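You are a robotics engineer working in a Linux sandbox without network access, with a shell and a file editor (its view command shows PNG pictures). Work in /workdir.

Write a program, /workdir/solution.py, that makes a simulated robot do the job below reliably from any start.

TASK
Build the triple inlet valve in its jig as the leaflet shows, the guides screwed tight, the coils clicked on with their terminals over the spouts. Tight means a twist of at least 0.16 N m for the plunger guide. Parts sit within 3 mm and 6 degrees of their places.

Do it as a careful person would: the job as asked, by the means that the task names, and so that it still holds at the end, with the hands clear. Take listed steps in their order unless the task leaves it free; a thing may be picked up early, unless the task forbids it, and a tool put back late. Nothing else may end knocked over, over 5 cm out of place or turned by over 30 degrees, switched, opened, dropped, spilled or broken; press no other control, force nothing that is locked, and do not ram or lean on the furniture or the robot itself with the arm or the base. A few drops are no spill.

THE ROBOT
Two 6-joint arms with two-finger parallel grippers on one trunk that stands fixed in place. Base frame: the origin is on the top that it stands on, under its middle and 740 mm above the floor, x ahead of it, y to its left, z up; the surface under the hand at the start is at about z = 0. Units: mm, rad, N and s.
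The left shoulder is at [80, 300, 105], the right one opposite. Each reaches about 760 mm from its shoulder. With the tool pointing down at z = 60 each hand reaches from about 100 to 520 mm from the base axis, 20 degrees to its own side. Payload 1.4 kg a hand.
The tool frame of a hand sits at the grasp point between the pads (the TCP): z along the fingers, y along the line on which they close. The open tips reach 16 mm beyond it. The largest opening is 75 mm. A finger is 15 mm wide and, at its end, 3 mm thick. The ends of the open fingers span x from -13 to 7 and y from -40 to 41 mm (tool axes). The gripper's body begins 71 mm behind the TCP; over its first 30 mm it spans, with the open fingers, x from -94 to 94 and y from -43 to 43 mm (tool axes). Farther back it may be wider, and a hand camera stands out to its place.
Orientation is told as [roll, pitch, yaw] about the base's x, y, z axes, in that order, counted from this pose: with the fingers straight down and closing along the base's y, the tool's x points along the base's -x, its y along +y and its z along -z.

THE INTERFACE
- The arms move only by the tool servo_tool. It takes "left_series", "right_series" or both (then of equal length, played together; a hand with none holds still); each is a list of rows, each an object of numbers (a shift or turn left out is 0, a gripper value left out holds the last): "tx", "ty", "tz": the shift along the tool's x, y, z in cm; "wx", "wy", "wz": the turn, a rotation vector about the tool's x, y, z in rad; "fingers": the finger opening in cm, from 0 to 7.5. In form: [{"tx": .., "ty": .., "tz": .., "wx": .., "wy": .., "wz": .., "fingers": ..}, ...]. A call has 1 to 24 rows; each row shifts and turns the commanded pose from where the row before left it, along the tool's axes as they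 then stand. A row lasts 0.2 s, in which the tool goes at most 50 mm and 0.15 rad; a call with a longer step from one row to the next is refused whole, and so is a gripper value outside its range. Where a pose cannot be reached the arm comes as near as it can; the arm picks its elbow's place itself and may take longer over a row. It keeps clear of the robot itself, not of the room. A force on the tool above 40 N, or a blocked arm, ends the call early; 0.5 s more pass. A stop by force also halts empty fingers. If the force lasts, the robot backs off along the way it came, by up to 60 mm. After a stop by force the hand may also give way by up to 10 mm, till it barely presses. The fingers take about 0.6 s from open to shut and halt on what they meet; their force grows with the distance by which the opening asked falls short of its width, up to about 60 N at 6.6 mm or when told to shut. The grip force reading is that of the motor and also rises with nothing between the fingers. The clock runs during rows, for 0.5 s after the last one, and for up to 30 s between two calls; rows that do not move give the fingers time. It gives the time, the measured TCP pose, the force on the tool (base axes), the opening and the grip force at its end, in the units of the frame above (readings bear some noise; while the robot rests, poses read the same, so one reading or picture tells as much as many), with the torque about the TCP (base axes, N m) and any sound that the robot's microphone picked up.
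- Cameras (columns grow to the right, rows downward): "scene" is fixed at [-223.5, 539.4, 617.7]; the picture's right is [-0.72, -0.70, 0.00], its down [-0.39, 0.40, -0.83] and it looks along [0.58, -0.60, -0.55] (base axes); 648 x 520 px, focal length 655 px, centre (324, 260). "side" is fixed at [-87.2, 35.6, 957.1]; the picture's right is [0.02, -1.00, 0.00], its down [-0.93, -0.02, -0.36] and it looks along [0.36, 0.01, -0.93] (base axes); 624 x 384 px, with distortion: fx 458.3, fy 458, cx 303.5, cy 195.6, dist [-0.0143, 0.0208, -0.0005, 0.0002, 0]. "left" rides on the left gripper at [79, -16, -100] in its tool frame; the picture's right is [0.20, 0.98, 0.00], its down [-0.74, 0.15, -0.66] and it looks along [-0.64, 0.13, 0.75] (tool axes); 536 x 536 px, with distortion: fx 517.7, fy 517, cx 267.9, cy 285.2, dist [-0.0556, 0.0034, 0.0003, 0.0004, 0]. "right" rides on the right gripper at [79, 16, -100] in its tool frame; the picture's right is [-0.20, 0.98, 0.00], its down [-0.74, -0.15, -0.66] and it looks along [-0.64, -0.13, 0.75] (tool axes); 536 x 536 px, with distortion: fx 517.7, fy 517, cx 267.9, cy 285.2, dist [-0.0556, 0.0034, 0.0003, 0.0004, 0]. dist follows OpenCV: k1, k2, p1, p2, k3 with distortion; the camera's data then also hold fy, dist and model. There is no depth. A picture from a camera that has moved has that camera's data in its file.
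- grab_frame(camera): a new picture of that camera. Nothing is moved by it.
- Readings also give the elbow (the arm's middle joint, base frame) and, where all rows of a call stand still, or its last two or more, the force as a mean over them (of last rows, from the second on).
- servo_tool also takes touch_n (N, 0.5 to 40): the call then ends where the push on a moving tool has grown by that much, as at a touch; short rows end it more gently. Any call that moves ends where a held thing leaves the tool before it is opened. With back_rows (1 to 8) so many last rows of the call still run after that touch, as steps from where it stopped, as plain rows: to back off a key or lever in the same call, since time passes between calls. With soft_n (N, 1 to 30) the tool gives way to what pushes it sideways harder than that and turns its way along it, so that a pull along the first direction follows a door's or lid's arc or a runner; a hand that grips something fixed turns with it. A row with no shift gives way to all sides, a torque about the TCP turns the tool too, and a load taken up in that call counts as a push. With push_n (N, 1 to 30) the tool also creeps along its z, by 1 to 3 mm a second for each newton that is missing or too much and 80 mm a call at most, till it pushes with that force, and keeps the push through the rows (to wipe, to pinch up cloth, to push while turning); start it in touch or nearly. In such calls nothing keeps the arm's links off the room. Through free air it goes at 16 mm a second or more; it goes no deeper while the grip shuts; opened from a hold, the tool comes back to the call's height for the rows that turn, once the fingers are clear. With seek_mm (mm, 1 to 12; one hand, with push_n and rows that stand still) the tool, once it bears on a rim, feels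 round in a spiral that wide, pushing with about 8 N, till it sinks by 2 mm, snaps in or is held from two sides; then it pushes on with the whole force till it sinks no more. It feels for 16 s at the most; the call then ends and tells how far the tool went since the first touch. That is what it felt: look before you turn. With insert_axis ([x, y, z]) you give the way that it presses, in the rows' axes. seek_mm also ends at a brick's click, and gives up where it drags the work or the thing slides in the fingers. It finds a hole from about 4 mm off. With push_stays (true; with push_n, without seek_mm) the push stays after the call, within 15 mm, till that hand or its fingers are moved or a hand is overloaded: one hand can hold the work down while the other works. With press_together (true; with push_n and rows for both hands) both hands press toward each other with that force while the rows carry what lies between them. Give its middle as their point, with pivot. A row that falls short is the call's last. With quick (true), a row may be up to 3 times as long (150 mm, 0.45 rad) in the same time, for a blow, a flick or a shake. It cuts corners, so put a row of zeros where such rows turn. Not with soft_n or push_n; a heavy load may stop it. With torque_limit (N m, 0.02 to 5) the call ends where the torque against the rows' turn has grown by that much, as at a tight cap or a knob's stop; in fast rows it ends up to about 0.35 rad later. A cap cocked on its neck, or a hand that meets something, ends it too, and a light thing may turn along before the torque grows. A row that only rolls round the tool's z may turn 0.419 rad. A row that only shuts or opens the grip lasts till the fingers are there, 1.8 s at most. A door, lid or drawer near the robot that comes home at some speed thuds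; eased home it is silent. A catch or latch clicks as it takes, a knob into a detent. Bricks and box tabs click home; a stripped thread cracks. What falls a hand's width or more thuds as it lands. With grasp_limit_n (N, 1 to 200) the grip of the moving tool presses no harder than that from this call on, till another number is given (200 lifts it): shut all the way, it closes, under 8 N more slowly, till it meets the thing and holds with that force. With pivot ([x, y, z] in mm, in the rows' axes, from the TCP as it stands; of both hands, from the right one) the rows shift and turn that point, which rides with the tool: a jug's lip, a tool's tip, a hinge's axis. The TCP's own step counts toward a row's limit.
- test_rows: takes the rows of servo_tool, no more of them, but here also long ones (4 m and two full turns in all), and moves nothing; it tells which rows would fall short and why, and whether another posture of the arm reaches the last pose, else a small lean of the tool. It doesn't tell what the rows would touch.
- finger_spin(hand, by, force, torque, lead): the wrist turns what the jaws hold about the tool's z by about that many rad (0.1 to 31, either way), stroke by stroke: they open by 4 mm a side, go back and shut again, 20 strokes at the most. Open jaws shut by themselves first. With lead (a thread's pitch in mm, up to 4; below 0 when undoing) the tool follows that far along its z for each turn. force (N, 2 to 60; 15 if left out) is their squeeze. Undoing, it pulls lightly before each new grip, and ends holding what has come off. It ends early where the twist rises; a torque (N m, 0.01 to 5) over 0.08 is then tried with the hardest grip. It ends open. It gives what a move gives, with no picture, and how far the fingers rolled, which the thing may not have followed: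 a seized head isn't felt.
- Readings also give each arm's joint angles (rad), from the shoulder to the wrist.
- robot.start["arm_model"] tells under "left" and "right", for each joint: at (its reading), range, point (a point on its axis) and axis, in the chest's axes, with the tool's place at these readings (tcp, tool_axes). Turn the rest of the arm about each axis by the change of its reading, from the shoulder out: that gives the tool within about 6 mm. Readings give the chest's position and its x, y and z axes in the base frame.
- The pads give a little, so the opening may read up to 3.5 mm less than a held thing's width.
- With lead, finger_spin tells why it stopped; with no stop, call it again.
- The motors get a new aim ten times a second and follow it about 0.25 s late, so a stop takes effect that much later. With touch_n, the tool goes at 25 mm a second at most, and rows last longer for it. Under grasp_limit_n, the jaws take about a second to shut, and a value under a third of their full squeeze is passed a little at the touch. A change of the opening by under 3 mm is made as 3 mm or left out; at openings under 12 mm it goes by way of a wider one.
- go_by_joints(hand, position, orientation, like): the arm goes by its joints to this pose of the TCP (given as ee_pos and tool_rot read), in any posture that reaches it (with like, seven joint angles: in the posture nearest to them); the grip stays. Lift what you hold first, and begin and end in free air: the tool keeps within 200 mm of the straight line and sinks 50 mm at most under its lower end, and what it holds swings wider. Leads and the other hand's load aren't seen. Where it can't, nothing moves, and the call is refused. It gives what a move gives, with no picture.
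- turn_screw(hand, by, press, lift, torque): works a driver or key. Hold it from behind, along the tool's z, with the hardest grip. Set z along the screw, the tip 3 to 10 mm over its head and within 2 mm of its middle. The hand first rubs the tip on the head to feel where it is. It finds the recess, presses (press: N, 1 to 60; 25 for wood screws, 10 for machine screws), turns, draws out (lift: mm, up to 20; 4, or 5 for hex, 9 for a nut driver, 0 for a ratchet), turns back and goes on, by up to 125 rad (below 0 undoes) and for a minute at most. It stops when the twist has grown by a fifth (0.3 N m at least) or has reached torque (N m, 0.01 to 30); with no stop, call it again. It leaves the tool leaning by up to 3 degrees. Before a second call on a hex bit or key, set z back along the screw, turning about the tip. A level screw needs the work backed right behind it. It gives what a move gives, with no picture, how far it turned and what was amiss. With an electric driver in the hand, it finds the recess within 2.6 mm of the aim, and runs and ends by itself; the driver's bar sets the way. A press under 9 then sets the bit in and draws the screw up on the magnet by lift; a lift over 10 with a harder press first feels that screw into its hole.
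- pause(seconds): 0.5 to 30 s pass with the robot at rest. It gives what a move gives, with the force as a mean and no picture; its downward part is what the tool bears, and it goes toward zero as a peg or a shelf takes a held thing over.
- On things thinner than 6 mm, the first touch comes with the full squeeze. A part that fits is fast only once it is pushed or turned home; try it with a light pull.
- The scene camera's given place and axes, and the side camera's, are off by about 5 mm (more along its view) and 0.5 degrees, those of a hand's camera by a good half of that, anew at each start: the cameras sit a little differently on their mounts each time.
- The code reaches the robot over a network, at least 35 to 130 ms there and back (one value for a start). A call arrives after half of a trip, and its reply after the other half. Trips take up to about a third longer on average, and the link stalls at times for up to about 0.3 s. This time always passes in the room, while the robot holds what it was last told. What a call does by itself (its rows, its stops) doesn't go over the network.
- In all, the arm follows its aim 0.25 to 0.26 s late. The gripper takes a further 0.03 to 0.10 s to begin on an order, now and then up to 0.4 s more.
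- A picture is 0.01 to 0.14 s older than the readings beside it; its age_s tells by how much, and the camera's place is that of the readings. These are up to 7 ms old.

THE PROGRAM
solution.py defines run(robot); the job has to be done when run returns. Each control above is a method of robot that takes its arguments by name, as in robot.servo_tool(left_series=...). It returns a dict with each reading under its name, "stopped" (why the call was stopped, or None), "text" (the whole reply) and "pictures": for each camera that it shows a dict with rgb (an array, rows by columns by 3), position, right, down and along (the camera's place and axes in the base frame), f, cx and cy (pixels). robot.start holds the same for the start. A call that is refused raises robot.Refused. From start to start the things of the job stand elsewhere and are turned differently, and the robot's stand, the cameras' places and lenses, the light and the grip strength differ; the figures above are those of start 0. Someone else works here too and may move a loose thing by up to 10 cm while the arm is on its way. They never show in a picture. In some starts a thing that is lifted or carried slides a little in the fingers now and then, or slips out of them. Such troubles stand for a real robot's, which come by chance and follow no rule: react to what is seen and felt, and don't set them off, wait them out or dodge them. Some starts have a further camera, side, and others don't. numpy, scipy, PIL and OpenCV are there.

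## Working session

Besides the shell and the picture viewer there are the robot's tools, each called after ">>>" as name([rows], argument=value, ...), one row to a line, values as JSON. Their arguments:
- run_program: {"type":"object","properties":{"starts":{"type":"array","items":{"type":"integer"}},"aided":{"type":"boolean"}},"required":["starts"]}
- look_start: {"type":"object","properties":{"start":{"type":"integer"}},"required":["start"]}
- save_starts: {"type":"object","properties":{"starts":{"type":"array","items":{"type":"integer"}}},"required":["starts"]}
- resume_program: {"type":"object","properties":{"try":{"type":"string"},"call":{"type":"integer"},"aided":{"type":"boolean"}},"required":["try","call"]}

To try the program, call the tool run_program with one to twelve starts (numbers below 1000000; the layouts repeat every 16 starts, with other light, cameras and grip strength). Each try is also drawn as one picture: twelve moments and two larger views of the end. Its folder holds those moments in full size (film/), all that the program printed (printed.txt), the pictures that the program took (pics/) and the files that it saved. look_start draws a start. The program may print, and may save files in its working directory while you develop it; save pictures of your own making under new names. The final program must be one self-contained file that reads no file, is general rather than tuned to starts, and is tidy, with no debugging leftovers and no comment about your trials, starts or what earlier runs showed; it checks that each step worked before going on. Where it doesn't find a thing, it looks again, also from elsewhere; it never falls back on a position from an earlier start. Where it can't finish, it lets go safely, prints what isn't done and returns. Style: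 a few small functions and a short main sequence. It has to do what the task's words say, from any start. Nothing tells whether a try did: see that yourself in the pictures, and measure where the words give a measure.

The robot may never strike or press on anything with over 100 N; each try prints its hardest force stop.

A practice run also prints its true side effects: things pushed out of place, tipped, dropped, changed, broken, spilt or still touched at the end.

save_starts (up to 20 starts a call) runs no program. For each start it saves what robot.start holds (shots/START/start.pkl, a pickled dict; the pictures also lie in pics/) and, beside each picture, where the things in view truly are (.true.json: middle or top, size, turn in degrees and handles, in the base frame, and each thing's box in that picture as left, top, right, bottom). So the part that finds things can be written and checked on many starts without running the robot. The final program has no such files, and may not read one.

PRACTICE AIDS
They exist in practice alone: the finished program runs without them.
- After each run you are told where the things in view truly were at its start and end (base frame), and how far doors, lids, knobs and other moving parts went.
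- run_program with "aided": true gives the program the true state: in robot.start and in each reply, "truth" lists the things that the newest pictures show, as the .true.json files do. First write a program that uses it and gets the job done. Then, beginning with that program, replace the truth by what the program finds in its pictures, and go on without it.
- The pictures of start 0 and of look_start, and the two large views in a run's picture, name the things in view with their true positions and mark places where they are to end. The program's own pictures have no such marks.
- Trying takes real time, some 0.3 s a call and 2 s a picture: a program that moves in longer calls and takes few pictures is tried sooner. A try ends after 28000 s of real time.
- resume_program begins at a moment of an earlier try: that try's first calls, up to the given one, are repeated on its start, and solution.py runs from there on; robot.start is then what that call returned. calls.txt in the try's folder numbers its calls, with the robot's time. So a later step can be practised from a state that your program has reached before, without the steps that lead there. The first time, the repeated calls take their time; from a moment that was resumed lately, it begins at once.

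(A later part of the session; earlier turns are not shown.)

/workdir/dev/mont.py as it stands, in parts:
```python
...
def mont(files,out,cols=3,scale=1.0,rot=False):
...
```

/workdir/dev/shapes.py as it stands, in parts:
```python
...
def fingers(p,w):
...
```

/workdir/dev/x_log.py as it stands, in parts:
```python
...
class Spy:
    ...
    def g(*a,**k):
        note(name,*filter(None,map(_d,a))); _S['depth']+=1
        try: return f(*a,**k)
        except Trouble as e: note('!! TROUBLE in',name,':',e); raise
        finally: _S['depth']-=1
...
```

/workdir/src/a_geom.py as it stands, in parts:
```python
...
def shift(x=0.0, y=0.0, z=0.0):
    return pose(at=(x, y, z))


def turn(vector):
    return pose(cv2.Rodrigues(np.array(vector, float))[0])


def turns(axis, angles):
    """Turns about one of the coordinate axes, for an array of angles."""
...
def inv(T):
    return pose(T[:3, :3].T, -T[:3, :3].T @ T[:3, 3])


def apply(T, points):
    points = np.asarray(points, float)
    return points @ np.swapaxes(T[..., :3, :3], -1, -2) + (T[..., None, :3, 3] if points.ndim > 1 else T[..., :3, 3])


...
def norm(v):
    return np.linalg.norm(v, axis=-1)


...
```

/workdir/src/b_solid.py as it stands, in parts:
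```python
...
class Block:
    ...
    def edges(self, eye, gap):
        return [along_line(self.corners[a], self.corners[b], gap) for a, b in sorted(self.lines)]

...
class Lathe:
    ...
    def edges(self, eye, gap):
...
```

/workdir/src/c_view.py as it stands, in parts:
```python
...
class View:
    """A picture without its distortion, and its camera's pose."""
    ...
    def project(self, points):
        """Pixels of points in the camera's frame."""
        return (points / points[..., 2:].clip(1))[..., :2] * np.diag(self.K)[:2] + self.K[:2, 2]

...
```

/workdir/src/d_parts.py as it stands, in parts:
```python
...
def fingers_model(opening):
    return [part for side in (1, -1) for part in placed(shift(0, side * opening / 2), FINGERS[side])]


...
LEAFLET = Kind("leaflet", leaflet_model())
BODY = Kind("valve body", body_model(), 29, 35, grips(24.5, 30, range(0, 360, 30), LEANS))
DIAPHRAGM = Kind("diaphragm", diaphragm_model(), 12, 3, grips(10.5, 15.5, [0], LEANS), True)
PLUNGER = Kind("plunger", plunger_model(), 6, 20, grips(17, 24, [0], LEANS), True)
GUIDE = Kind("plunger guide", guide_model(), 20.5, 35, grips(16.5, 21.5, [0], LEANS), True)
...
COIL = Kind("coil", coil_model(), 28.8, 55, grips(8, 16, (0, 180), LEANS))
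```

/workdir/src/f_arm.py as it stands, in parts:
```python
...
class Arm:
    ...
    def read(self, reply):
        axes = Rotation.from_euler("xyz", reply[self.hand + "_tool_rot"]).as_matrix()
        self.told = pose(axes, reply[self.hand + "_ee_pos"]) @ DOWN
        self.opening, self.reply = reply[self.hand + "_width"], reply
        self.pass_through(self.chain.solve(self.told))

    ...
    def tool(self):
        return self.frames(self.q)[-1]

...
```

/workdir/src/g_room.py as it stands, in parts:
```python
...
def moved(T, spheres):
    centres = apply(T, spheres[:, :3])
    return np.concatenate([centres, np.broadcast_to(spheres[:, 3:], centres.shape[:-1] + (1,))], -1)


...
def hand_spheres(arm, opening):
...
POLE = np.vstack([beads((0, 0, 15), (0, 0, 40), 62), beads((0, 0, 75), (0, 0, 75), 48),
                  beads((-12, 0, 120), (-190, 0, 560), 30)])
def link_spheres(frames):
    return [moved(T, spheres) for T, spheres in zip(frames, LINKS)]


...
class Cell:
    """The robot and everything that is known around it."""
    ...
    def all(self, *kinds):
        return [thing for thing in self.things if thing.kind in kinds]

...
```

```bash
cd /workdir && cat dev/x_log.py dev/x_m3.py dev/x_m4.py dev/lib.py dev/ov.py dev/mont.py
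```

```text
import pickle,time,os,traceback
np.set_printoptions(suppress=True,precision=2,linewidth=200)
_f=open('log.txt','w'); _t0=time.time(); _S=dict(n=0,pic=0,truth=None,clock=0,depth=0); os.makedirs('o',exist_ok=True)
def note(*a): print(f"[{_S['n']:4d} {time.time()-_t0:5.0f}s]"+' '*_S['depth'],*a,file=_f,flush=True)
def six(v): return '('+' '.join(f'{x:.1f}' for x in np.r_[v[:3],np.degrees(v[3:])])+')'
class Spy:
    def __init__(s,r): s.r=r; s.start=r.start; s.Refused=r.Refused
    def __getattr__(s,k):
        def f(**a):
            r=getattr(s.r,k)(**a); _S['n']+=1
            if r.get('truth'): _S['truth']=r['truth']
            if k=='grab_frame': _S['raw']=r['pictures'][a['camera']]
            else:
                extra=[l for l in r['text'].split('\n') if not l.startswith(('left_','right_','chest','clock','truth')) and l.strip() and 'joints allow' not in l]
                if r.get('stopped') or extra: note('   >>',k,{x:y for x,y in a.items() if 'series' not in x},r.get('stopped'),' | '.join(extra)[:330])
            return r
        return f
_measure=measure
def measure(cell,arm,view,thing,*a,**k):
    thing.fit=None; ok=_measure(cell,arm,view,thing,*a,**k)
    if not hasattr(view,'im'):
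        view.im=cv2.resize(np.uint8(255*(view.rgb[:,:,::-1]/255).clip(0,1)**.7),None,fx=1.5,fy=1.5,interpolation=cv2.INTER_CUBIC); view.n=_S['n']; view.keep=[]
    if thing.fit:
        fit,score,ch,doubt,m,scr=thing.fit
        note(f"  see {thing.kind.name[:9]}{'*' if thing.holder else ''} {'ok' if ok else 'NO'} s={score:.2f} {'WIDE' if doubt else ''}",six(ch))
        for p in view.outline(thing.parts,fit,scr,gap=4)[1]: cv2.circle(view.im,tuple(np.int32((p*1.5+.25)*16)),13,(255,0,255) if ok else (0,0,255),-1,cv2.LINE_AA,4)
        view.keep.append((thing.kind.name,thing.kind is LYING_GUIDE,bool(thing.holder),fit,score,ok))
        cv2.imwrite(f'o/{view.n:04d}.jpg',view.im[::-1,::-1],[1,88])
        pickle.dump(dict(pic={**_S['raw'],'rgb':cv2.imencode('.jpg',_S['raw']['rgb'],[1,95])[1]},fits=view.keep,mount=arm.mount,opening=arm.opening,hand=arm.hand,tool=arm.tool),open(f'o/{view.n:04d}.pkl','wb'))
    else: note('  see',thing.kind.name,'out of view')
    return ok
_settle=Arm.settle
def _s(self,goal,*a,**k):
    n=_S['n']; e=lambda:six(np.r_[apply(self.tool,k.get('point',(0,0,16)))-apply(goal,k.get('point',(0,0,16))),as_step(self.tool@inv(goal))[3:]]); e0=e()
    r=_settle(self,goal,*a,**k); note('  settle',e0,'->',e(),_S['n']-n); return r
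Arm.settle=_s
_glide=Arm.glide
def _g(self,goal,*a,**k):
    r=_glide(self,goal,*a,**k); note('  glide',goal[:3,3].round(0),'err',six(np.r_[self.tool[:3,3]-goal[:3,3],as_step(self.tool@inv(goal))[3:]]),'F',self.reply[self.hand+'_force']); return r
Arm.glide=_g
_sf=Arm.set_fingers
def _sf2(self,o,*a,**k):
    p=self.tool[:3,3]; r=_sf(self,o,*a,**k); note('  fingers',o,'->',self.opening,self.reply[self.hand+'_grip_force'],'crept',self.tool[:3,3]-p); return r
Arm.set_fingers=_sf2
def _d(x):
    if isinstance(x,Thing): return f'{x.kind.name}@{x.middle.round(0)}'
    if isinstance(x,Arm): return x.hand
    if isinstance(x,(str,int,float)): return str(x)[:12]
    if isinstance(x,np.ndarray) and x.shape==(6,): return str(x)
    return ''
def traced(name):
    f=globals()[name]
    def g(*a,**k):
        note(name,*filter(None,map(_d,a))); _S['depth']+=1
        try: return f(*a,**k)
        except Trouble as e: note('!! TROUBLE in',name,':',e); raise
        finally: _S['depth']-=1
    globals()[name]=g
def truth_things(cell):
    T={}
    for t in cell.robot.start['truth']: T[(t['name'],*t['centre'])]=t
    pl=np.array([t['centre'] for t in T.values() if t['name']=='plunger']); c=pl.mean(0)
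    cell.add(JIG,shift(c[0]-10,c[1]+165),np.eye(6)*1e-10); cell.add(RACK,shift(c[0],c[1]),spread(5,5,.1,.1,.1,2))
    for t in T.values():
        P=shift(*t['centre'][:2])@turn(Z*(t['yaw']+90)*DEG); n=t['name']
        if n=='leaflet': cell.add(LEAFLET,P,ON_TABLE)
        elif n=='plunger': cell.add(PLUNGER,P@shift(z=5),spread(5,5,.3,1,1,1))
        elif n=='plunger guide': cell.add(LYING_GUIDE,P@turn(Z*-90*DEG)@shift(-17.5),ON_TABLE)
        elif n=='coil': cell.add(COIL,P@shift(7),ON_TABLE)
        elif n=='diaphragm': cell.add(DIAPHRAGM,P,ON_TABLE)
        else: cell.add(BODY,P@shift(1),ON_TABLE)
def say_truth(cell,*names):
    for cam in ('side',): cell.robot.grab_frame(camera=cam)
    j=cell.all(JIG)[0].pose[:3,3]
    note('TRUTH',[(t['name'],t['centre'],t['yaw'],t['tilt']) for t in _S['truth'] if t['name'] in names and abs(t['centre'][0]-j[0])<40 and abs(t['centre'][1]-j[1])<90])
import io,base64,zlib
_names={id(v):k for k,v in list(globals().items()) if isinstance(v,(Kind,type)) and (isinstance(v,Kind) or k in('Cell','Arm','Thing','Belief','Chain'))}
class _P(pickle.Pickler):
    def persistent_id(s,o): return 'robot' if isinstance(o,Spy) else _names.get(id(o))
def checkpoint(cell,tag):
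    for t in cell.things: t.fit=None
    for a in cell.arms: a.reply={k:v for k,v in a.reply.items() if k!='pictures'}
    _P(open(f'state_{_S["n"]}.pkl','wb')).dump(cell); note('CHECKPOINT',tag)
def restore(robot,text,n):
    spy=Spy(robot); _S['n']=n
    class U(pickle.Unpickler):
        def persistent_load(s,k): return spy if k=='robot' else globals()[k]
    return U(io.BytesIO(zlib.decompress(base64.b64decode(text)))).load()
_off=offset_from
def offset_from(thing,seat):
    r=_off(thing,seat); note('   offset',(thing.world-seat)[:3,3]); return r
_swing=swing
def swing(arm,guide,angles,*a,**k):
    r=_swing(arm,guide,angles,*a,**k); note('   swing',np.degrees(angles[[0,-1]]).round(),r,'tq',arm.reply[arm.hand+'_torque'],'F',arm.reply[arm.hand+'_force'],arm.opening,six(as_step(inv(guide.pose)@arm.tool@inv(GUIDE.holds[0])))); return r
traced('insert'); traced('screw_on'); traced('tighten')
def put(cell,thing,seat,entry,supports):
    arm,_,spin=fetch(cell,thing,[seat()],grip_costs(cell,thing,[seat()],entry+14,supports))
    insert(cell,arm,lambda:seat()@spin,entry,supports); return arm,spin
def run(robot):
  try:
    cell=restore(robot,*RESUME); jig=cell.all(JIG)[0]; body=cell.all(BODY)[0]
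    arm=cell.arms[1]; g=arm.load
    let_go(cell,arm,body.pose@shift(0,-PITCH,32.2),SEATED,rise_for(GUIDE)); cell.things.remove(cell.all(PLUNGER)[0]); cell.things.remove(cell.all(DIAPHRAGM)[0])
    screw_on(cell,g,body); say_truth(cell,'plunger guide','valve body'); checkpoint(cell,'tight')
    g.put(body.pose@shift(0,-PITCH,26),SEATED)
    c=min(cell.all(COIL),key=lambda c:norm(c.middle-jig.middle))
    arm,_=put(cell,c,lambda:pose(body.pose[:3,:3],apply(g.pose,(0,0,24.1+3))),24,[jig,body,g]); checkpoint(cell,'coil on'); say_truth(cell,'coil','valve body')
    K=np.array([80,80,80,20,10,10.]); D=[]
    for f in (0,4,8,12,16,20,24,28):
        T=arm.chain.frames(arm.q)[-1]; P,ax=arm.chain.joints(arm.q); tau=np.cross(ax,c.world[:3,3]-P)@(-Z*f)/1000
        arm.send([arm.q+arm.led(0)+tau/K]*3); note(f,'F',arm.reply[arm.hand+'_force'],arm.reply[arm.hand+'_torque'],(c.world-g.pose)[:3,3],arm.opening)
        T=arm.chain.frames(arm.q)[-1]; P,ax=arm.chain.joints(arm.q); J=np.vstack([np.cross(ax,T[:3,3]-P).T/1000,ax.T])
        note('    lag',1000*(arm.chain.solve(arm.command)-arm.q),'tau',J.T@np.r_[arm.reply[arm.hand+'_force'],arm.reply[arm.hand+'_torque']])
    say_truth(cell,'coil','valve body')
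  except Exception: note(traceback.format_exc())
  checkpoint(cell,'end')
def run(robot):
    cell=Cell(robot); L=[]
    for arm in cell.arms: set_mount(cell,arm)
    for arm in cell.arms: arm.follow([parked(arm,0)])
    for sw in (-30,15,105,50):
        for arm in cell.arms: arm.follow([parked(arm,sw*DEG)],42)
        R={c:robot.grab_frame(camera=c) for c in robot.start['pictures']}
        L.append(dict(q=[a.q for a in cell.arms],mount=[a.mount for a in cell.arms],pics={c:r['pictures'][c] for c,r in R.items()},truth=[t for r in R.values() for t in r.get('truth',[])]))
    pickle.dump((dict(robot.start),L),open('data.pkl','wb'))
import pickle,glob,sys,json,time
for _f in sorted(glob.glob('/workdir/src/[a-z]_*.py')): exec(compile(open(_f).read(),_f,'exec'))
sys.path.insert(0,'/workdir/dev')
from mont import mont
np.set_printoptions(suppress=True,precision=2,linewidth=170)
def draw(view,parts,T,screens=(),zoom=2,crop=True,size=530,label=''):
    P,px,n,J=view.outline(parts,T,screens,gap=3)
    im=np.uint8(255*(view.rgb[:,:,::-1]/255).clip(0,1)**.7)
    if crop and len(px):
        lo,hi=px.min(0)-15,px.max(0)+15; c=(lo+hi)/2; w=max(hi-lo)
    else: c=np.array(im.shape[1::-1])/2; w=max(im.shape)
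    s=size/w; M=np.array([[-s,0,size/2+s*c[0]],[0,-s,size/2+s*c[1]]])
    im=cv2.warpAffine(im,M,(size,size),flags=cv2.INTER_CUBIC)
    for p in px@M[:,:2].T+M[:,2]: cv2.circle(im,tuple(np.int32(p*16)),14,(255,0,255),-1,cv2.LINE_AA,4)
    cv2.putText(im,label,(4,16),0,.55,(0,255,255),1)
    return im
def tool(r,h): return pose(Rotation.from_euler('xyz',r[h+'_tool_rot']).as_matrix(),r[h+'_ee_pos'])@DOWN
def bundle(build,params,items,free,rounds=(3,2,1.5,1,1,1,1),sig=2.0):
    """items: dict(view,T,prior,cov,screens)"""
    p0=dict(params)
    for width in rounds:
        parts=build(params); alts=[build({**params,k:params[k]+1e-4}) for k in free]
        n=len(free); H=np.eye(n)/sig**2; g=np.array([(p0[k]-params[k]) for k in free])/sig**2; keep=[]; sc=[]
        for it in items:
            v,T=it['view'],it['T']; eye=inv(T)[:3,3]; gap=4*np.linalg.norm(eye)/v.K[0,0]
            P,W,sh=visible_edges(parts,eye,gap,placed(inv(T),it.get('screens',())))
            sh=sh[v.shows(v.project(apply(T,P[sh])))]
            px,nr,J=v.linearise(P[sh],W[sh],T)
            S=[]
            for a in alts:
                Q=np.vstack([apply(at,E[0]) for s,at in a for E in s.edges(apply(inv(at),eye),gap)])
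                d=np.sum((Q[sh]-P[sh])*J[:,:3],1)/1e-4 if Q.shape==P.shape else np.zeros(len(sh))
                S.append(np.where(abs(d)<50,d,0))
            S=np.array(S).T
            o,s=v.edge_peaks(px,nr,int(3*width+2)); t,w=match(o,s,np.zeros(len(px)),width)
            it['score']=np.mean((s*np.exp(-.5*o**2)).max(1)); sc.append(it['score'])
            w=w/(2*width)**2; known=np.linalg.inv(it['cov']); off=as_step(inv(it['prior'])@T)
            A=(J.T*w)@J+known; B=(J.T*w)@S; a=(J.T*w)@t-known@off; Ai=np.linalg.inv(A)
            H+=(S.T*w)@S-B.T@Ai@B; g+=(S.T*w)@t-B.T@Ai@a; keep.append((Ai,B,a))
        d=np.linalg.solve(H,g)
        for k,x in zip(free,d): params[k]+=x
        for it,(Ai,B,a) in zip(items,keep): it['T']=it['T']@step(Ai@(a-B@d))
    sd=np.sqrt(np.diag(np.linalg.inv(H)))
    print('score',np.mean(sc).round(3),' '.join(f'{k}={params[k]:.2f}({s:.2f})' for k,s in zip(free,sd)))
    return params
def finger_mask(view):
    g=view.rgb; m=(g.max(2)<115)&(g[...,1]-g[...,0]<14)
    return m
def loadpic(run,n):
    e=pickle.load(open(glob.glob(f'/workdir/runs/{run}*')[0]+f'/o/{n:04d}.pkl','rb')); e['pic']['rgb']=cv2.imdecode(e['pic']['rgb'],1); e['view']=View(e['pic']); e['view'].screened[465:]=1; return e
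import sys,cv2,numpy as np,glob
sys.path.insert(0,'/workdir/dev'); from mont import mont
d=glob.glob(f'/workdir/runs/{sys.argv[1]}*')[0]; crop=int(sys.argv[2]); ims=[]
for n in sys.argv[3:]:
    im=cv2.imread(f'{d}/o/{int(n):04d}.jpg')
    if crop: im=im[400-crop//2:400+crop//2,402-crop//2:402+crop//2]
    im=cv2.resize(im,(480,480),interpolation=cv2.INTER_AREA); cv2.putText(im,n,(4,16),0,.6,(0,255,255),2); ims.append(im)
mont(ims,'/workdir/dev/m.png',min(4,len(ims)) if len(ims)!=6 else 3)
import sys, cv2, numpy as np
def mont(files,out,cols=3,scale=1.0,rot=False):
    ims=[]
    for f in files:
        im=cv2.imread(f) if isinstance(f,str) else f.copy()
        if rot: im=im[::-1,::-1].copy()
        im=cv2.resize(im,None,fx=scale,fy=scale,interpolation=cv2.INTER_AREA if scale<1 else cv2.INTER_CUBIC)
        if isinstance(f,str): cv2.putText(im,f.split('/')[-1][:-4],(4,14),0,.45,(0,255,255),1)
        ims.append(im)
    h=max(i.shape[0] for i in ims);w=max(i.shape[1] for i in ims)
    ims=[cv2.copyMakeBorder(i,0,h-i.shape[0],0,w-i.shape[1],0) for i in ims]
    while len(ims)%cols: ims.append(np.zeros_like(ims[0]))
    cv2.imwrite(out,np.vstack([np.hstack(ims[i:i+cols]) for i in range(0,len(ims),cols)]))
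if __name__=='__main__':
    mont(sys.argv[4:],'/workdir/dev/m.png',int(sys.argv[1]),float(sys.argv[2]),sys.argv[3]=='r')
```

```bash
cd /workdir && cat > dev/sv.py <<'EOF'
exec(open('/workdir/dev/lib.py').read())
def load(s):
    d=glob.glob(f'/workdir/runs/0[12]*_start{s}')
    d=[x for x in d if x.split('/')[-1][:3] in('019','020')][0]
    return pickle.load(open(d+'/data.pkl','rb'))
if __name__=='__main__':
    ims=[]
    for s in map(int,sys.argv[1:]):
        st,L=load(s)
        row=[st['pictures']['scene']['rgb'],L[2]['pics']['scene']['rgb']]+[L[i]['pics'][h]['rgb'][::-1,::-1] for h in('left','right') for i in range(3)]
        ims+=[cv2.resize(np.ascontiguousarray(r[:,:,::-1]),(440,400),interpolation=cv2.INTER_AREA) for r in row]
    mont(ims,'/workdir/dev/m.png',4)
EOF
python3 dev/sv.py 16 24
```

```text
(no output)
```

View /workdir/dev/m.png

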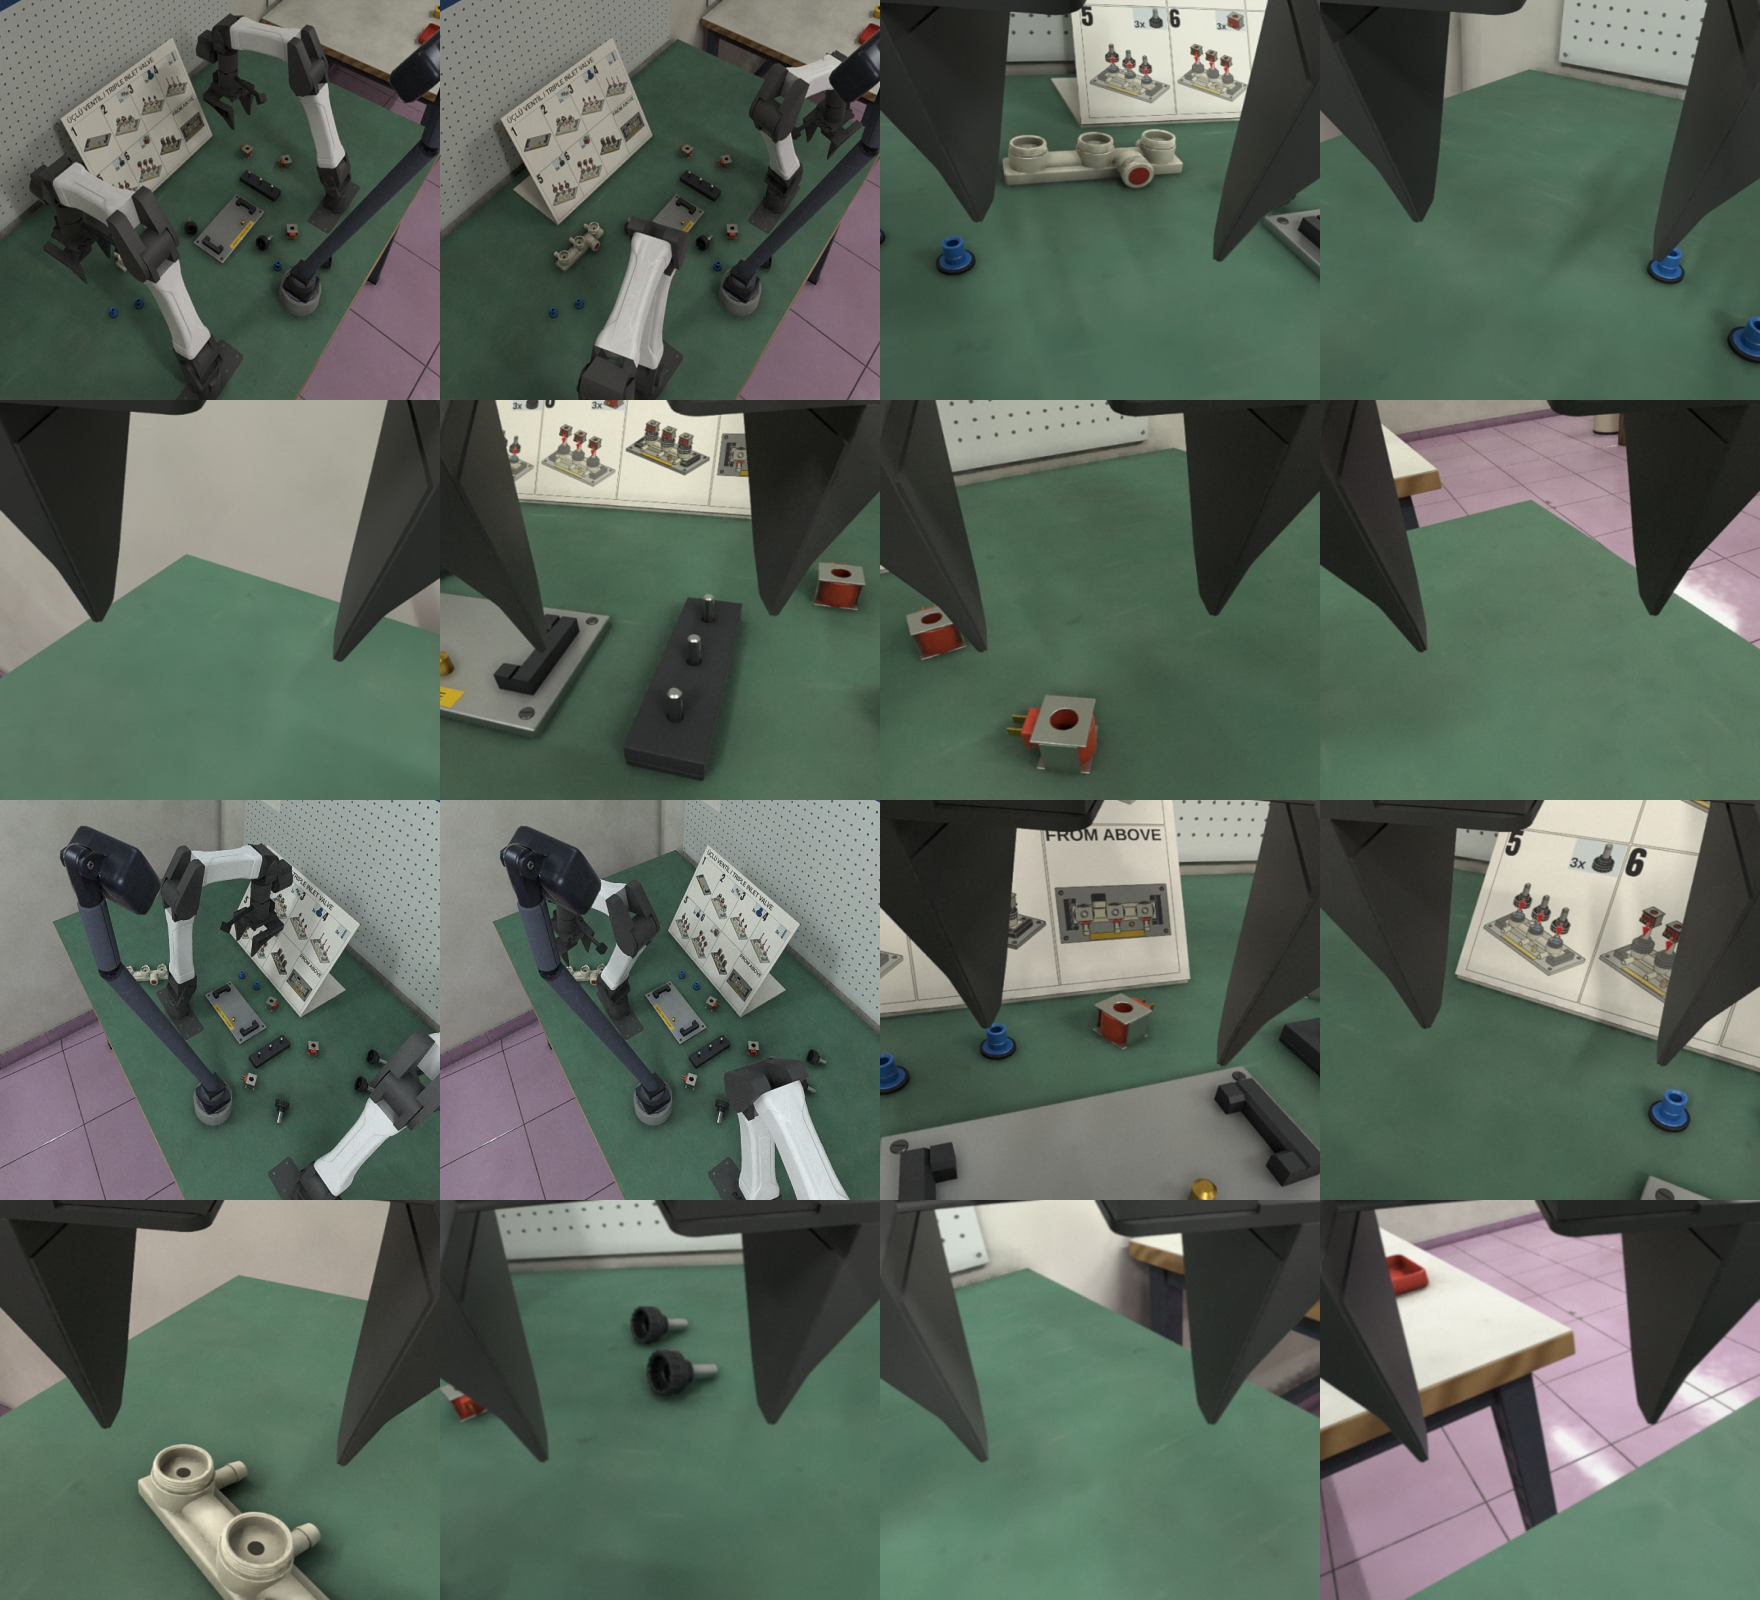

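```bash
cd /workdir && cat > dev/sv2.py <<'EOF'
exec(open('/workdir/dev/sv.py').read().split("if __name__")[0])
ims=[]
for s in range(16,32):
    st,L=load(s)
    im=np.uint8(255*(L[int(sys.argv[1])]['pics']['scene']['rgb'][:,:,::-1]/255)**.7)
    im=cv2.resize(im,(480,385),interpolation=cv2.INTER_AREA); cv2.putText(im,f"{s} {'side' in st['pictures']} {np.round(st['pictures']['scene']['position'])}",(4,16),0,.5,(0,255,255),1); ims.append(im)
mont(ims,'/workdir/dev/m.png',4)
EOF
python3 dev/sv2.py 2
```

```text
(no output)
```

View /workdir/dev/m.png

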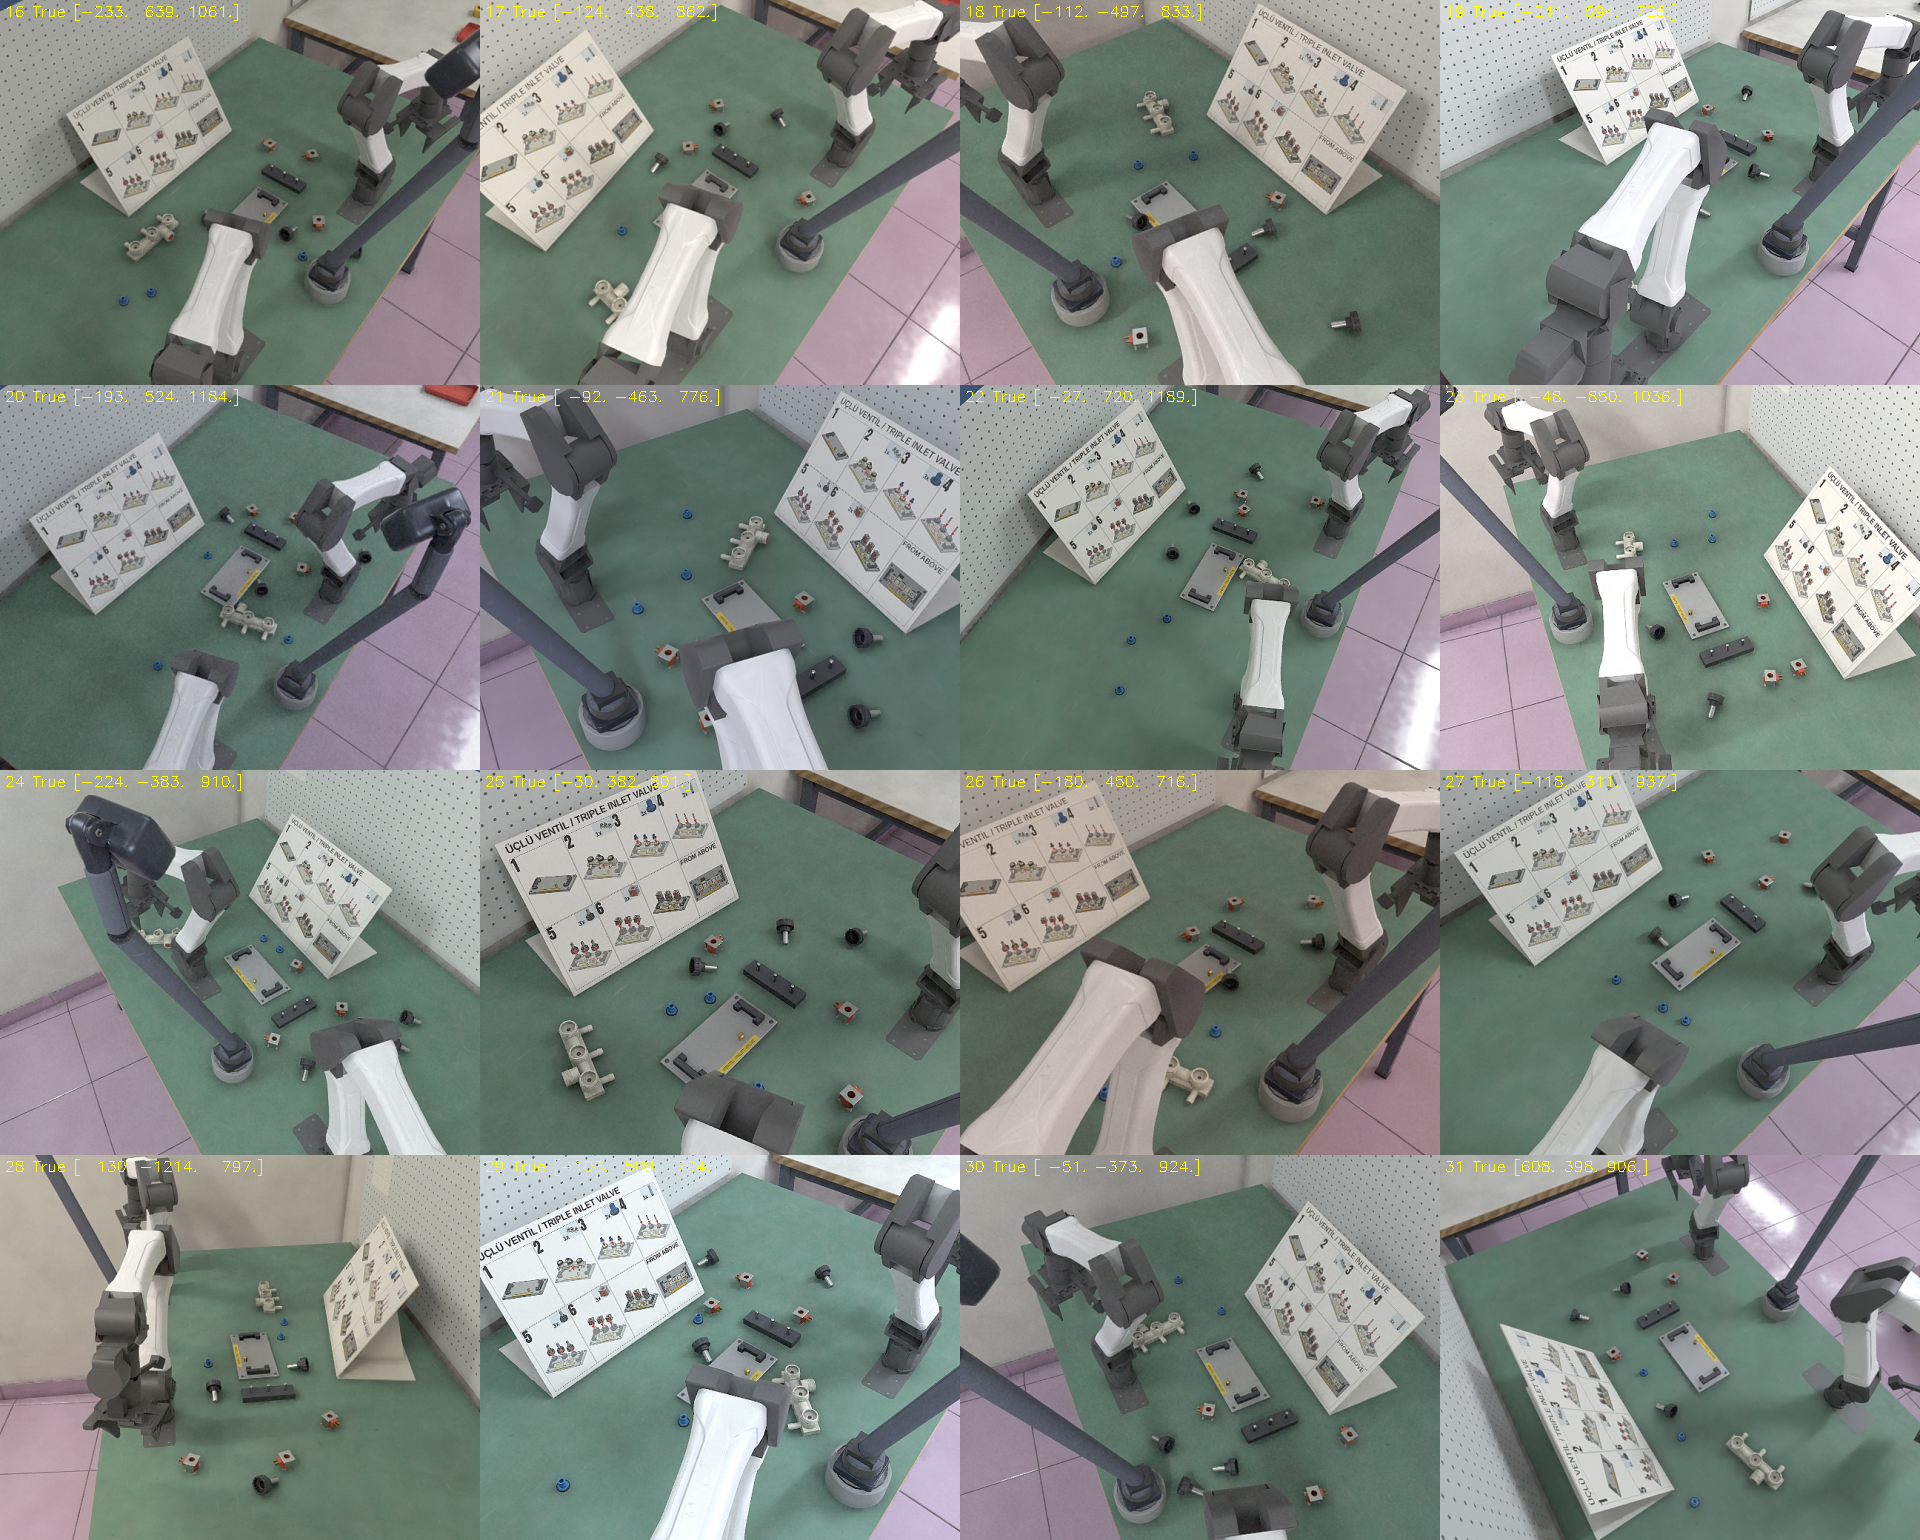

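```bash
cd /workdir && cat > dev/sv3.py <<'EOF'
exec(open('/workdir/dev/sv.py').read().split("if __name__")[0])
import matplotlib; matplotlib.use('Agg'); import matplotlib.pyplot as plt
EOF
python3 dev/sv3.py 2>&1 | tail -1
cat > dev/sv3.py <<'EOF'
exec(open('/workdir/dev/sv.py').read().split("if __name__")[0])
for s in range(16,32):
    st,L=load(s); out=[]
    for cam in ('scene','side','left','right'):
        rgb=np.float32(L[1]['pics'][cam]['rgb']); g=np.log(cv2.GaussianBlur(rgb,(0,0),1)+8)
        a,b=g[...,1]-g[...,0],g[...,1]-g[...,2]
        m=(a>0.15)&(b>0.03)
        pale=(rgb.min(2)>120)
        out.append(f"{cam} {m.mean():.2f} a={np.percentile(a[m],[5,50,95])} b={np.median(b[m]):.2f} G={np.median(rgb[m][:,1]):.0f} pale {np.median(a[pale]) if pale.any() else 0:.2f} {np.median(b[pale]) if pale.any() else 0:.2f}")
    print(s,' | '.join(out[::2]))
print(L[0]['truth'][:3]); print({k:v for k,v in L[0]['pics']['scene'].items() if k!='rgb'})
EOF
python3 dev/sv3.py
```

```text
ModuleNotFoundError: No module named 'matplotlib'
16 scene 0.36 a=[0.21 0.26 0.29] b=0.19 G=73 pale -0.01 0.06 | left 0.65 a=[0.25 0.28 0.31] b=0.19 G=105 pale 0.03 0.05
17 scene 0.37 a=[0.2  0.24 0.27] b=0.19 G=93 pale -0.04 0.06 | left 0.58 a=[0.26 0.3  0.33] b=0.18 G=56 pale 0.01 0.06
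18 scene 0.39 a=[0.2  0.24 0.28] b=0.17 G=79 pale -0.04 0.05 | left 0.60 a=[0.2  0.23 0.26] b=0.19 G=79 pale -0.03 0.06
19 scene 0.35 a=[0.23 0.29 0.32] b=0.12 G=108 pale 0.00 -0.00 | left 0.60 a=[0.21 0.25 0.29] b=0.15 G=123 pale -0.04 0.05
20 scene 0.36 a=[0.24 0.3  0.34] b=0.10 G=72 pale 0.02 -0.03 | left 0.60 a=[0.21 0.26 0.3 ] b=0.15 G=116 pale -0.03 0.03
21 scene 0.33 a=[0.25 0.29 0.33] b=0.09 G=72 pale 0.02 -0.04 | left 0.64 a=[0.25 0.29 0.33] b=0.10 G=117 pale 0.04 -0.03
22 scene 0.44 a=[0.25 0.29 0.32] b=0.16 G=80 pale 0.02 0.03 | left 0.67 a=[0.3  0.34 0.37] b=0.14 G=111 pale 0.09 0.01
23 scene 0.35 a=[0.22 0.26 0.29] b=0.16 G=113 pale -0.02 0.03 | left 0.64 a=[0.2  0.24 0.27] b=0.18 G=127 pale -0.02 0.05
24 scene 0.28 a=[0.24 0.31 0.35] b=0.15 G=87 pale 0.03 0.03 | left 0.47 a=[0.23 0.26 0.29] b=0.19 G=97 pale -0.02 0.08
25 scene 0.49 a=[0.23 0.28 0.31] b=0.14 G=79 pale -0.01 0.03 | left 0.67 a=[0.25 0.29 0.31] b=0.17 G=110 pale 0.03 0.04
26 scene 0.28 a=[0.16 0.19 0.22] b=0.20 G=70 pale -0.09 0.08 | left 0.68 a=[0.27 0.3  0.33] b=0.14 G=108 pale 0.05 0.02
27 scene 0.48 a=[0.24 0.29 0.33] b=0.15 G=83 pale 0.01 0.03 | left 0.70 a=[0.27 0.31 0.34] b=0.15 G=110 pale 0.06 0.02
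28 scene 0.39 a=[0.21 0.25 0.28] b=0.21 G=88 pale -0.05 0.09 | left 0.66 a=[0.24 0.28 0.31] b=0.18 G=119 pale -0.02 0.07
29 scene 0.34 a=[0.26 0.32 0.36] b=0.10 G=113 pale 0.05 -0.02 | left 0.67 a=[0.24 0.28 0.3 ] b=0.13 G=109 pale 0.02 0.00
30 scene 0.37 a=[0.24 0.29 0.33] b=0.15 G=72 pale 0.01 0.03 | left 0.48 a=[0.24 0.28 0.31] b=0.16 G=80 pale -0.01 0.05
31 scene 0.45 a=[0.24 0.28 0.31] b=0.12 G=86 pale 0.01 -0.01 | left 0.59 a=[0.23 0.26 0.29] b=0.15 G=129 pale -0.01 0.04
[{'name': 'valve body', 'centre': [345.0, 313.0, 17.0], 'size': [150.0, 75.0, 34.0], 'yaw': -78.0, 'tilt': 0, 'foot_top_z': [0.0, 34.0]}, {'name': 'diaphragm', 'centre': [455.0, 171.0, 10.0], 'size': [22.0, 22.0, 19.0], 'yaw': 167.0, 'tilt': 0, 'foot_top_z': [0.0, 19.0]}, {'name': 'diaphragm', 'centre': [512.0, 310.0, 10.0], 'size': [22.0, 22.0, 19.0], 'yaw': 180.0, 'tilt': 0, 'foot_top_z': [0.0, 19.0]}]
{'position': array([608. , 398.1, 905.8]), 'right': array([-0.84,  0.54,  0.  ]), 'down': array([ 0.47,  0.72, -0.5 ]), 'along': array([-0.27, -0.42, -0.86]), 'f': 507.4, 'cx': 324.0, 'cy': 260.0, 'age_s': 0.064}
```

```bash
cd /workdir && cat > src/i_survey.py <<'EOF'
# ---------------------------------------------------------------- finding things by colour

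TABLE = np.stack(np.meshgrid(np.arange(-120, 720, 3.0), np.arange(-690, 690, 3.0), [12.0], indexing="ij"), -1)[:, :, 0]
RIM = turns(Z, np.arange(8) * np.pi / 4)[:, :3, 0]
BLOBS = {BODY: ("pale", 22, 0.3), DIAPHRAGM: ("blue", 6, 0.2), COIL: ("red", 9, 0.08), GUIDE: ("dark", 10, 0.38),
         PLUNGER: ("other", 5, 0.3)}


def colours(view):
    """Masks of a picture by colour, judged against the green of the table."""
    logs = np.log(cv2.GaussianBlur(view.rgb, (0, 0), 0.8) + 8)
    tint = logs[..., 1:2] - logs[..., ::2]
    greenish = (tint > (0.15, 0.03)).all(-1)
    tint -= np.median(tint[greenish], 0) if greenish.mean() > 0.02 else (0.28, 0.15)
    table = norm(tint) < 0.14
    light = logs.mean(-1) - np.median(logs[table] if table.any() else logs)
    red, blue = -tint[..., 0], -tint[..., 1]
    plain = ~table & (red < 0.55) & (abs(blue) < 0.35)
    return dict(table=table, other=~table, pale=plain & (light > 0.1), dark=plain & (light < -0.3),
                blue=(blue > 0.35) & (red < 0.1), red=(red > 0.7) & (blue > -0.5), yellow=(blue < -0.5) & (red < 0.7))


def covered(view, groups):
    """The mask of what lies behind the convex hulls of these groups of spheres."""
    mask = np.zeros_like(view.screened)
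    for spheres in groups:
        spheres = moved(inv(view.pose), spheres)
        ahead, behind = spheres[spheres[:, 2] > 20], spheres[spheres[:, 2] <= 20, None]
        cuts = ahead + (behind - ahead) * (ahead[:, 2:3] - 20) / (ahead - behind)[..., 2:3]
        spheres = np.vstack([ahead, cuts.reshape(-1, 4)])[:, None]
        if len(spheres):
            pixels = view.project((spheres[..., :3] + spheres[..., 3:] * RIM).reshape(-1, 3))
            cv2.fillConvexPoly(mask, cv2.convexHull(np.int32(pixels)), 1)
    return mask


def hull(T, corners, pad):
    return np.c_[apply(T, corners), np.full(len(corners), pad)]


def robot_hulls(cell, viewer=None):
    """Groups of spheres that take in the whole robot, but of the viewing arm's hand only the fingers."""
    groups = [POLE[:3], POLE[3:]]
    for arm in cell.arms:
        frames = arm.frames(arm.q)
        groups += [hull(shift(*arm.chain.base[:2]), list(itertools.product((-38, 38), (-100, 100), (0,))), 10),
                   *link_spheres(frames)[:2 if arm is viewer else 5]]
        if arm is viewer:
            groups += [hull(arm.tool @ at, solid.corners, 1.5) for solid, at in fingers_model(arm.opening)]
        else:
            groups.append(moved(arm.tool, hand_spheres(arm, arm.opening)[::3] + (0, 0, 0, 15)))
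    return groups


def fixed_views(cell):
    """New pictures from the fixed cameras, with the robot screened off."""
    views = [View(cell.robot.grab_frame(camera=name)["pictures"][name])
             for name in ("scene", "side") if name in cell.robot.start["pictures"]]
    for view in views:
        view.screened = covered(view, robot_hulls(cell))
    return views


def sample(view, mask, points):
    """A mask's values where these points of the room lie in the picture."""
    pixels = view.project(apply(inv(view.pose), points.reshape(-1, points.shape[-2], 3)))
    return cv2.remap(np.float32(mask), np.float32(pixels), None, cv2.INTER_LINEAR).reshape(points.shape[:-1])


def locate(views, marks, xs, ys):
    """The pose on the table at which marks (colour, weight, points) suit the pictures best, and how well."""
    places = np.array([shift(x, y) for x in np.arange(*xs, 8) for y in np.arange(*ys, 8)])
    places = places[:, None] @ turns(Z, np.radians(np.arange(-18, 19, 3)))
    score = np.zeros(places.shape[:2])
    for camera in zip(*views):
        masks = [{name: mask & (view.screened == 0) for name, mask in colours(view).items()} for view in camera]
        for colour, weight, points in marks:
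            mask = np.any([found[colour] for found in masks], 0)
            score += weight / len(views[0]) * np.array([
                sample(camera[0], mask, apply(some, points)).mean(-1) for some in places.swapaxes(0, 1)]).T
    near = places[score > score.max() - 0.03].mean(0)
    return shift(*near[:2, 3]) @ turn(Z * np.arctan2(near[1, 0], near[0, 0])), score.max()


def edge_marks(solid, middle, inward, outward):
    """Marks just inside and outside of a block's edges."""
    points = np.vstack([edge[0] for edge in solid.edges(None, np.ptp(solid.corners) / 12)])
    points = points[norm(points - middle) > 0]
    away = (points - middle) / abs(solid.corners - middle).max(0)
    return [("table", -2, points - inward * away), ("table", 1, points + outward * away)]


def blobs(cell, view, kinds, pad):
    """Kinds and places of the colour blobs that stand on the table and are none of the known things."""
    free = (view.screened | covered(view, [hull(t.world, t.kind.corners, pad * (1 + (t.kind is LEAFLET)))
                                           for t in cell.things])) == 0
    masks, found = colours(view), []

    def share(mask, sigma):
        return cv2.GaussianBlur(sample(view, mask & free, TABLE), (0, 0), sigma / 3)

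    on_table = share(masks["table"], 36) > 0.45 * share(free, 36)
    for kind in kinds:
        colour, sigma, least = BLOBS[kind]
        mass = share(masks[colour], sigma)
        peaks = (mass == cv2.dilate(mass, np.ones((sigma + 7,) * 2))) & (mass > least) & on_table
        found += [(kind, place * (1, 1, 0)) for place in TABLE[peaks]]
    return found
EOF
cat > dev/sv4.py <<'EOF'
exec(open('/workdir/dev/sv.py').read().split("if __name__")[0])
class R:
    def __init__(s,st): s.start=st
    def grab_frame(s,camera): return dict(pictures=s.pics)
def setup(s,which=(1,2,3),side=True):
    st,L=load(s); st=dict(st); st['pictures']={k:v for k,v in st['pictures'].items() if side or k!='side'}
    r=R(st); cell=Cell(r); r.pics=st['pictures']; V=[fixed_views(cell)]
    for i in which:
        for a,q,m in zip(cell.arms,L[i]['q'],L[i]['mount']): a.q=q; a.mount=m
        r.pics=L[i]['pics']; V.append(fixed_views(cell))
    T={}
    for l in L:
        for t in l['truth']: T[(t['name'],*t['centre'])]=t
    return cell,V,list(T.values()),L
def paint(v):
    c=colours(v); im=np.uint8(v.rgb[:,:,::-1]*.6)
    for k,col in dict(table=(0,110,0),pale=(255,255,255),dark=(120,0,120),blue=(255,80,0),red=(0,0,255),yellow=(0,255,255)).items(): im[c[k]]=col
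    im[v.screened>0]//=2
    return im
if __name__=='__main__':
    ims=[]
    for s in map(int,sys.argv[1:]):
        cell,V,T,L=setup(s)
        a=cell.arms[s%2]; a.q=L[0]['q'][s%2]; h=View(L[0]['pics'][a.hand]); h.pose=a.tool@a.mount; h.screened=covered(h,robot_hulls(cell,a))
        ims+=[paint(V[0][0]),paint(V[1][1]),paint(h)[::-1,::-1]]
    mont(ims,'/workdir/dev/m.png',3)
EOF
python3 dev/sv4.py 16 26 29
```

```text
(no output)
```

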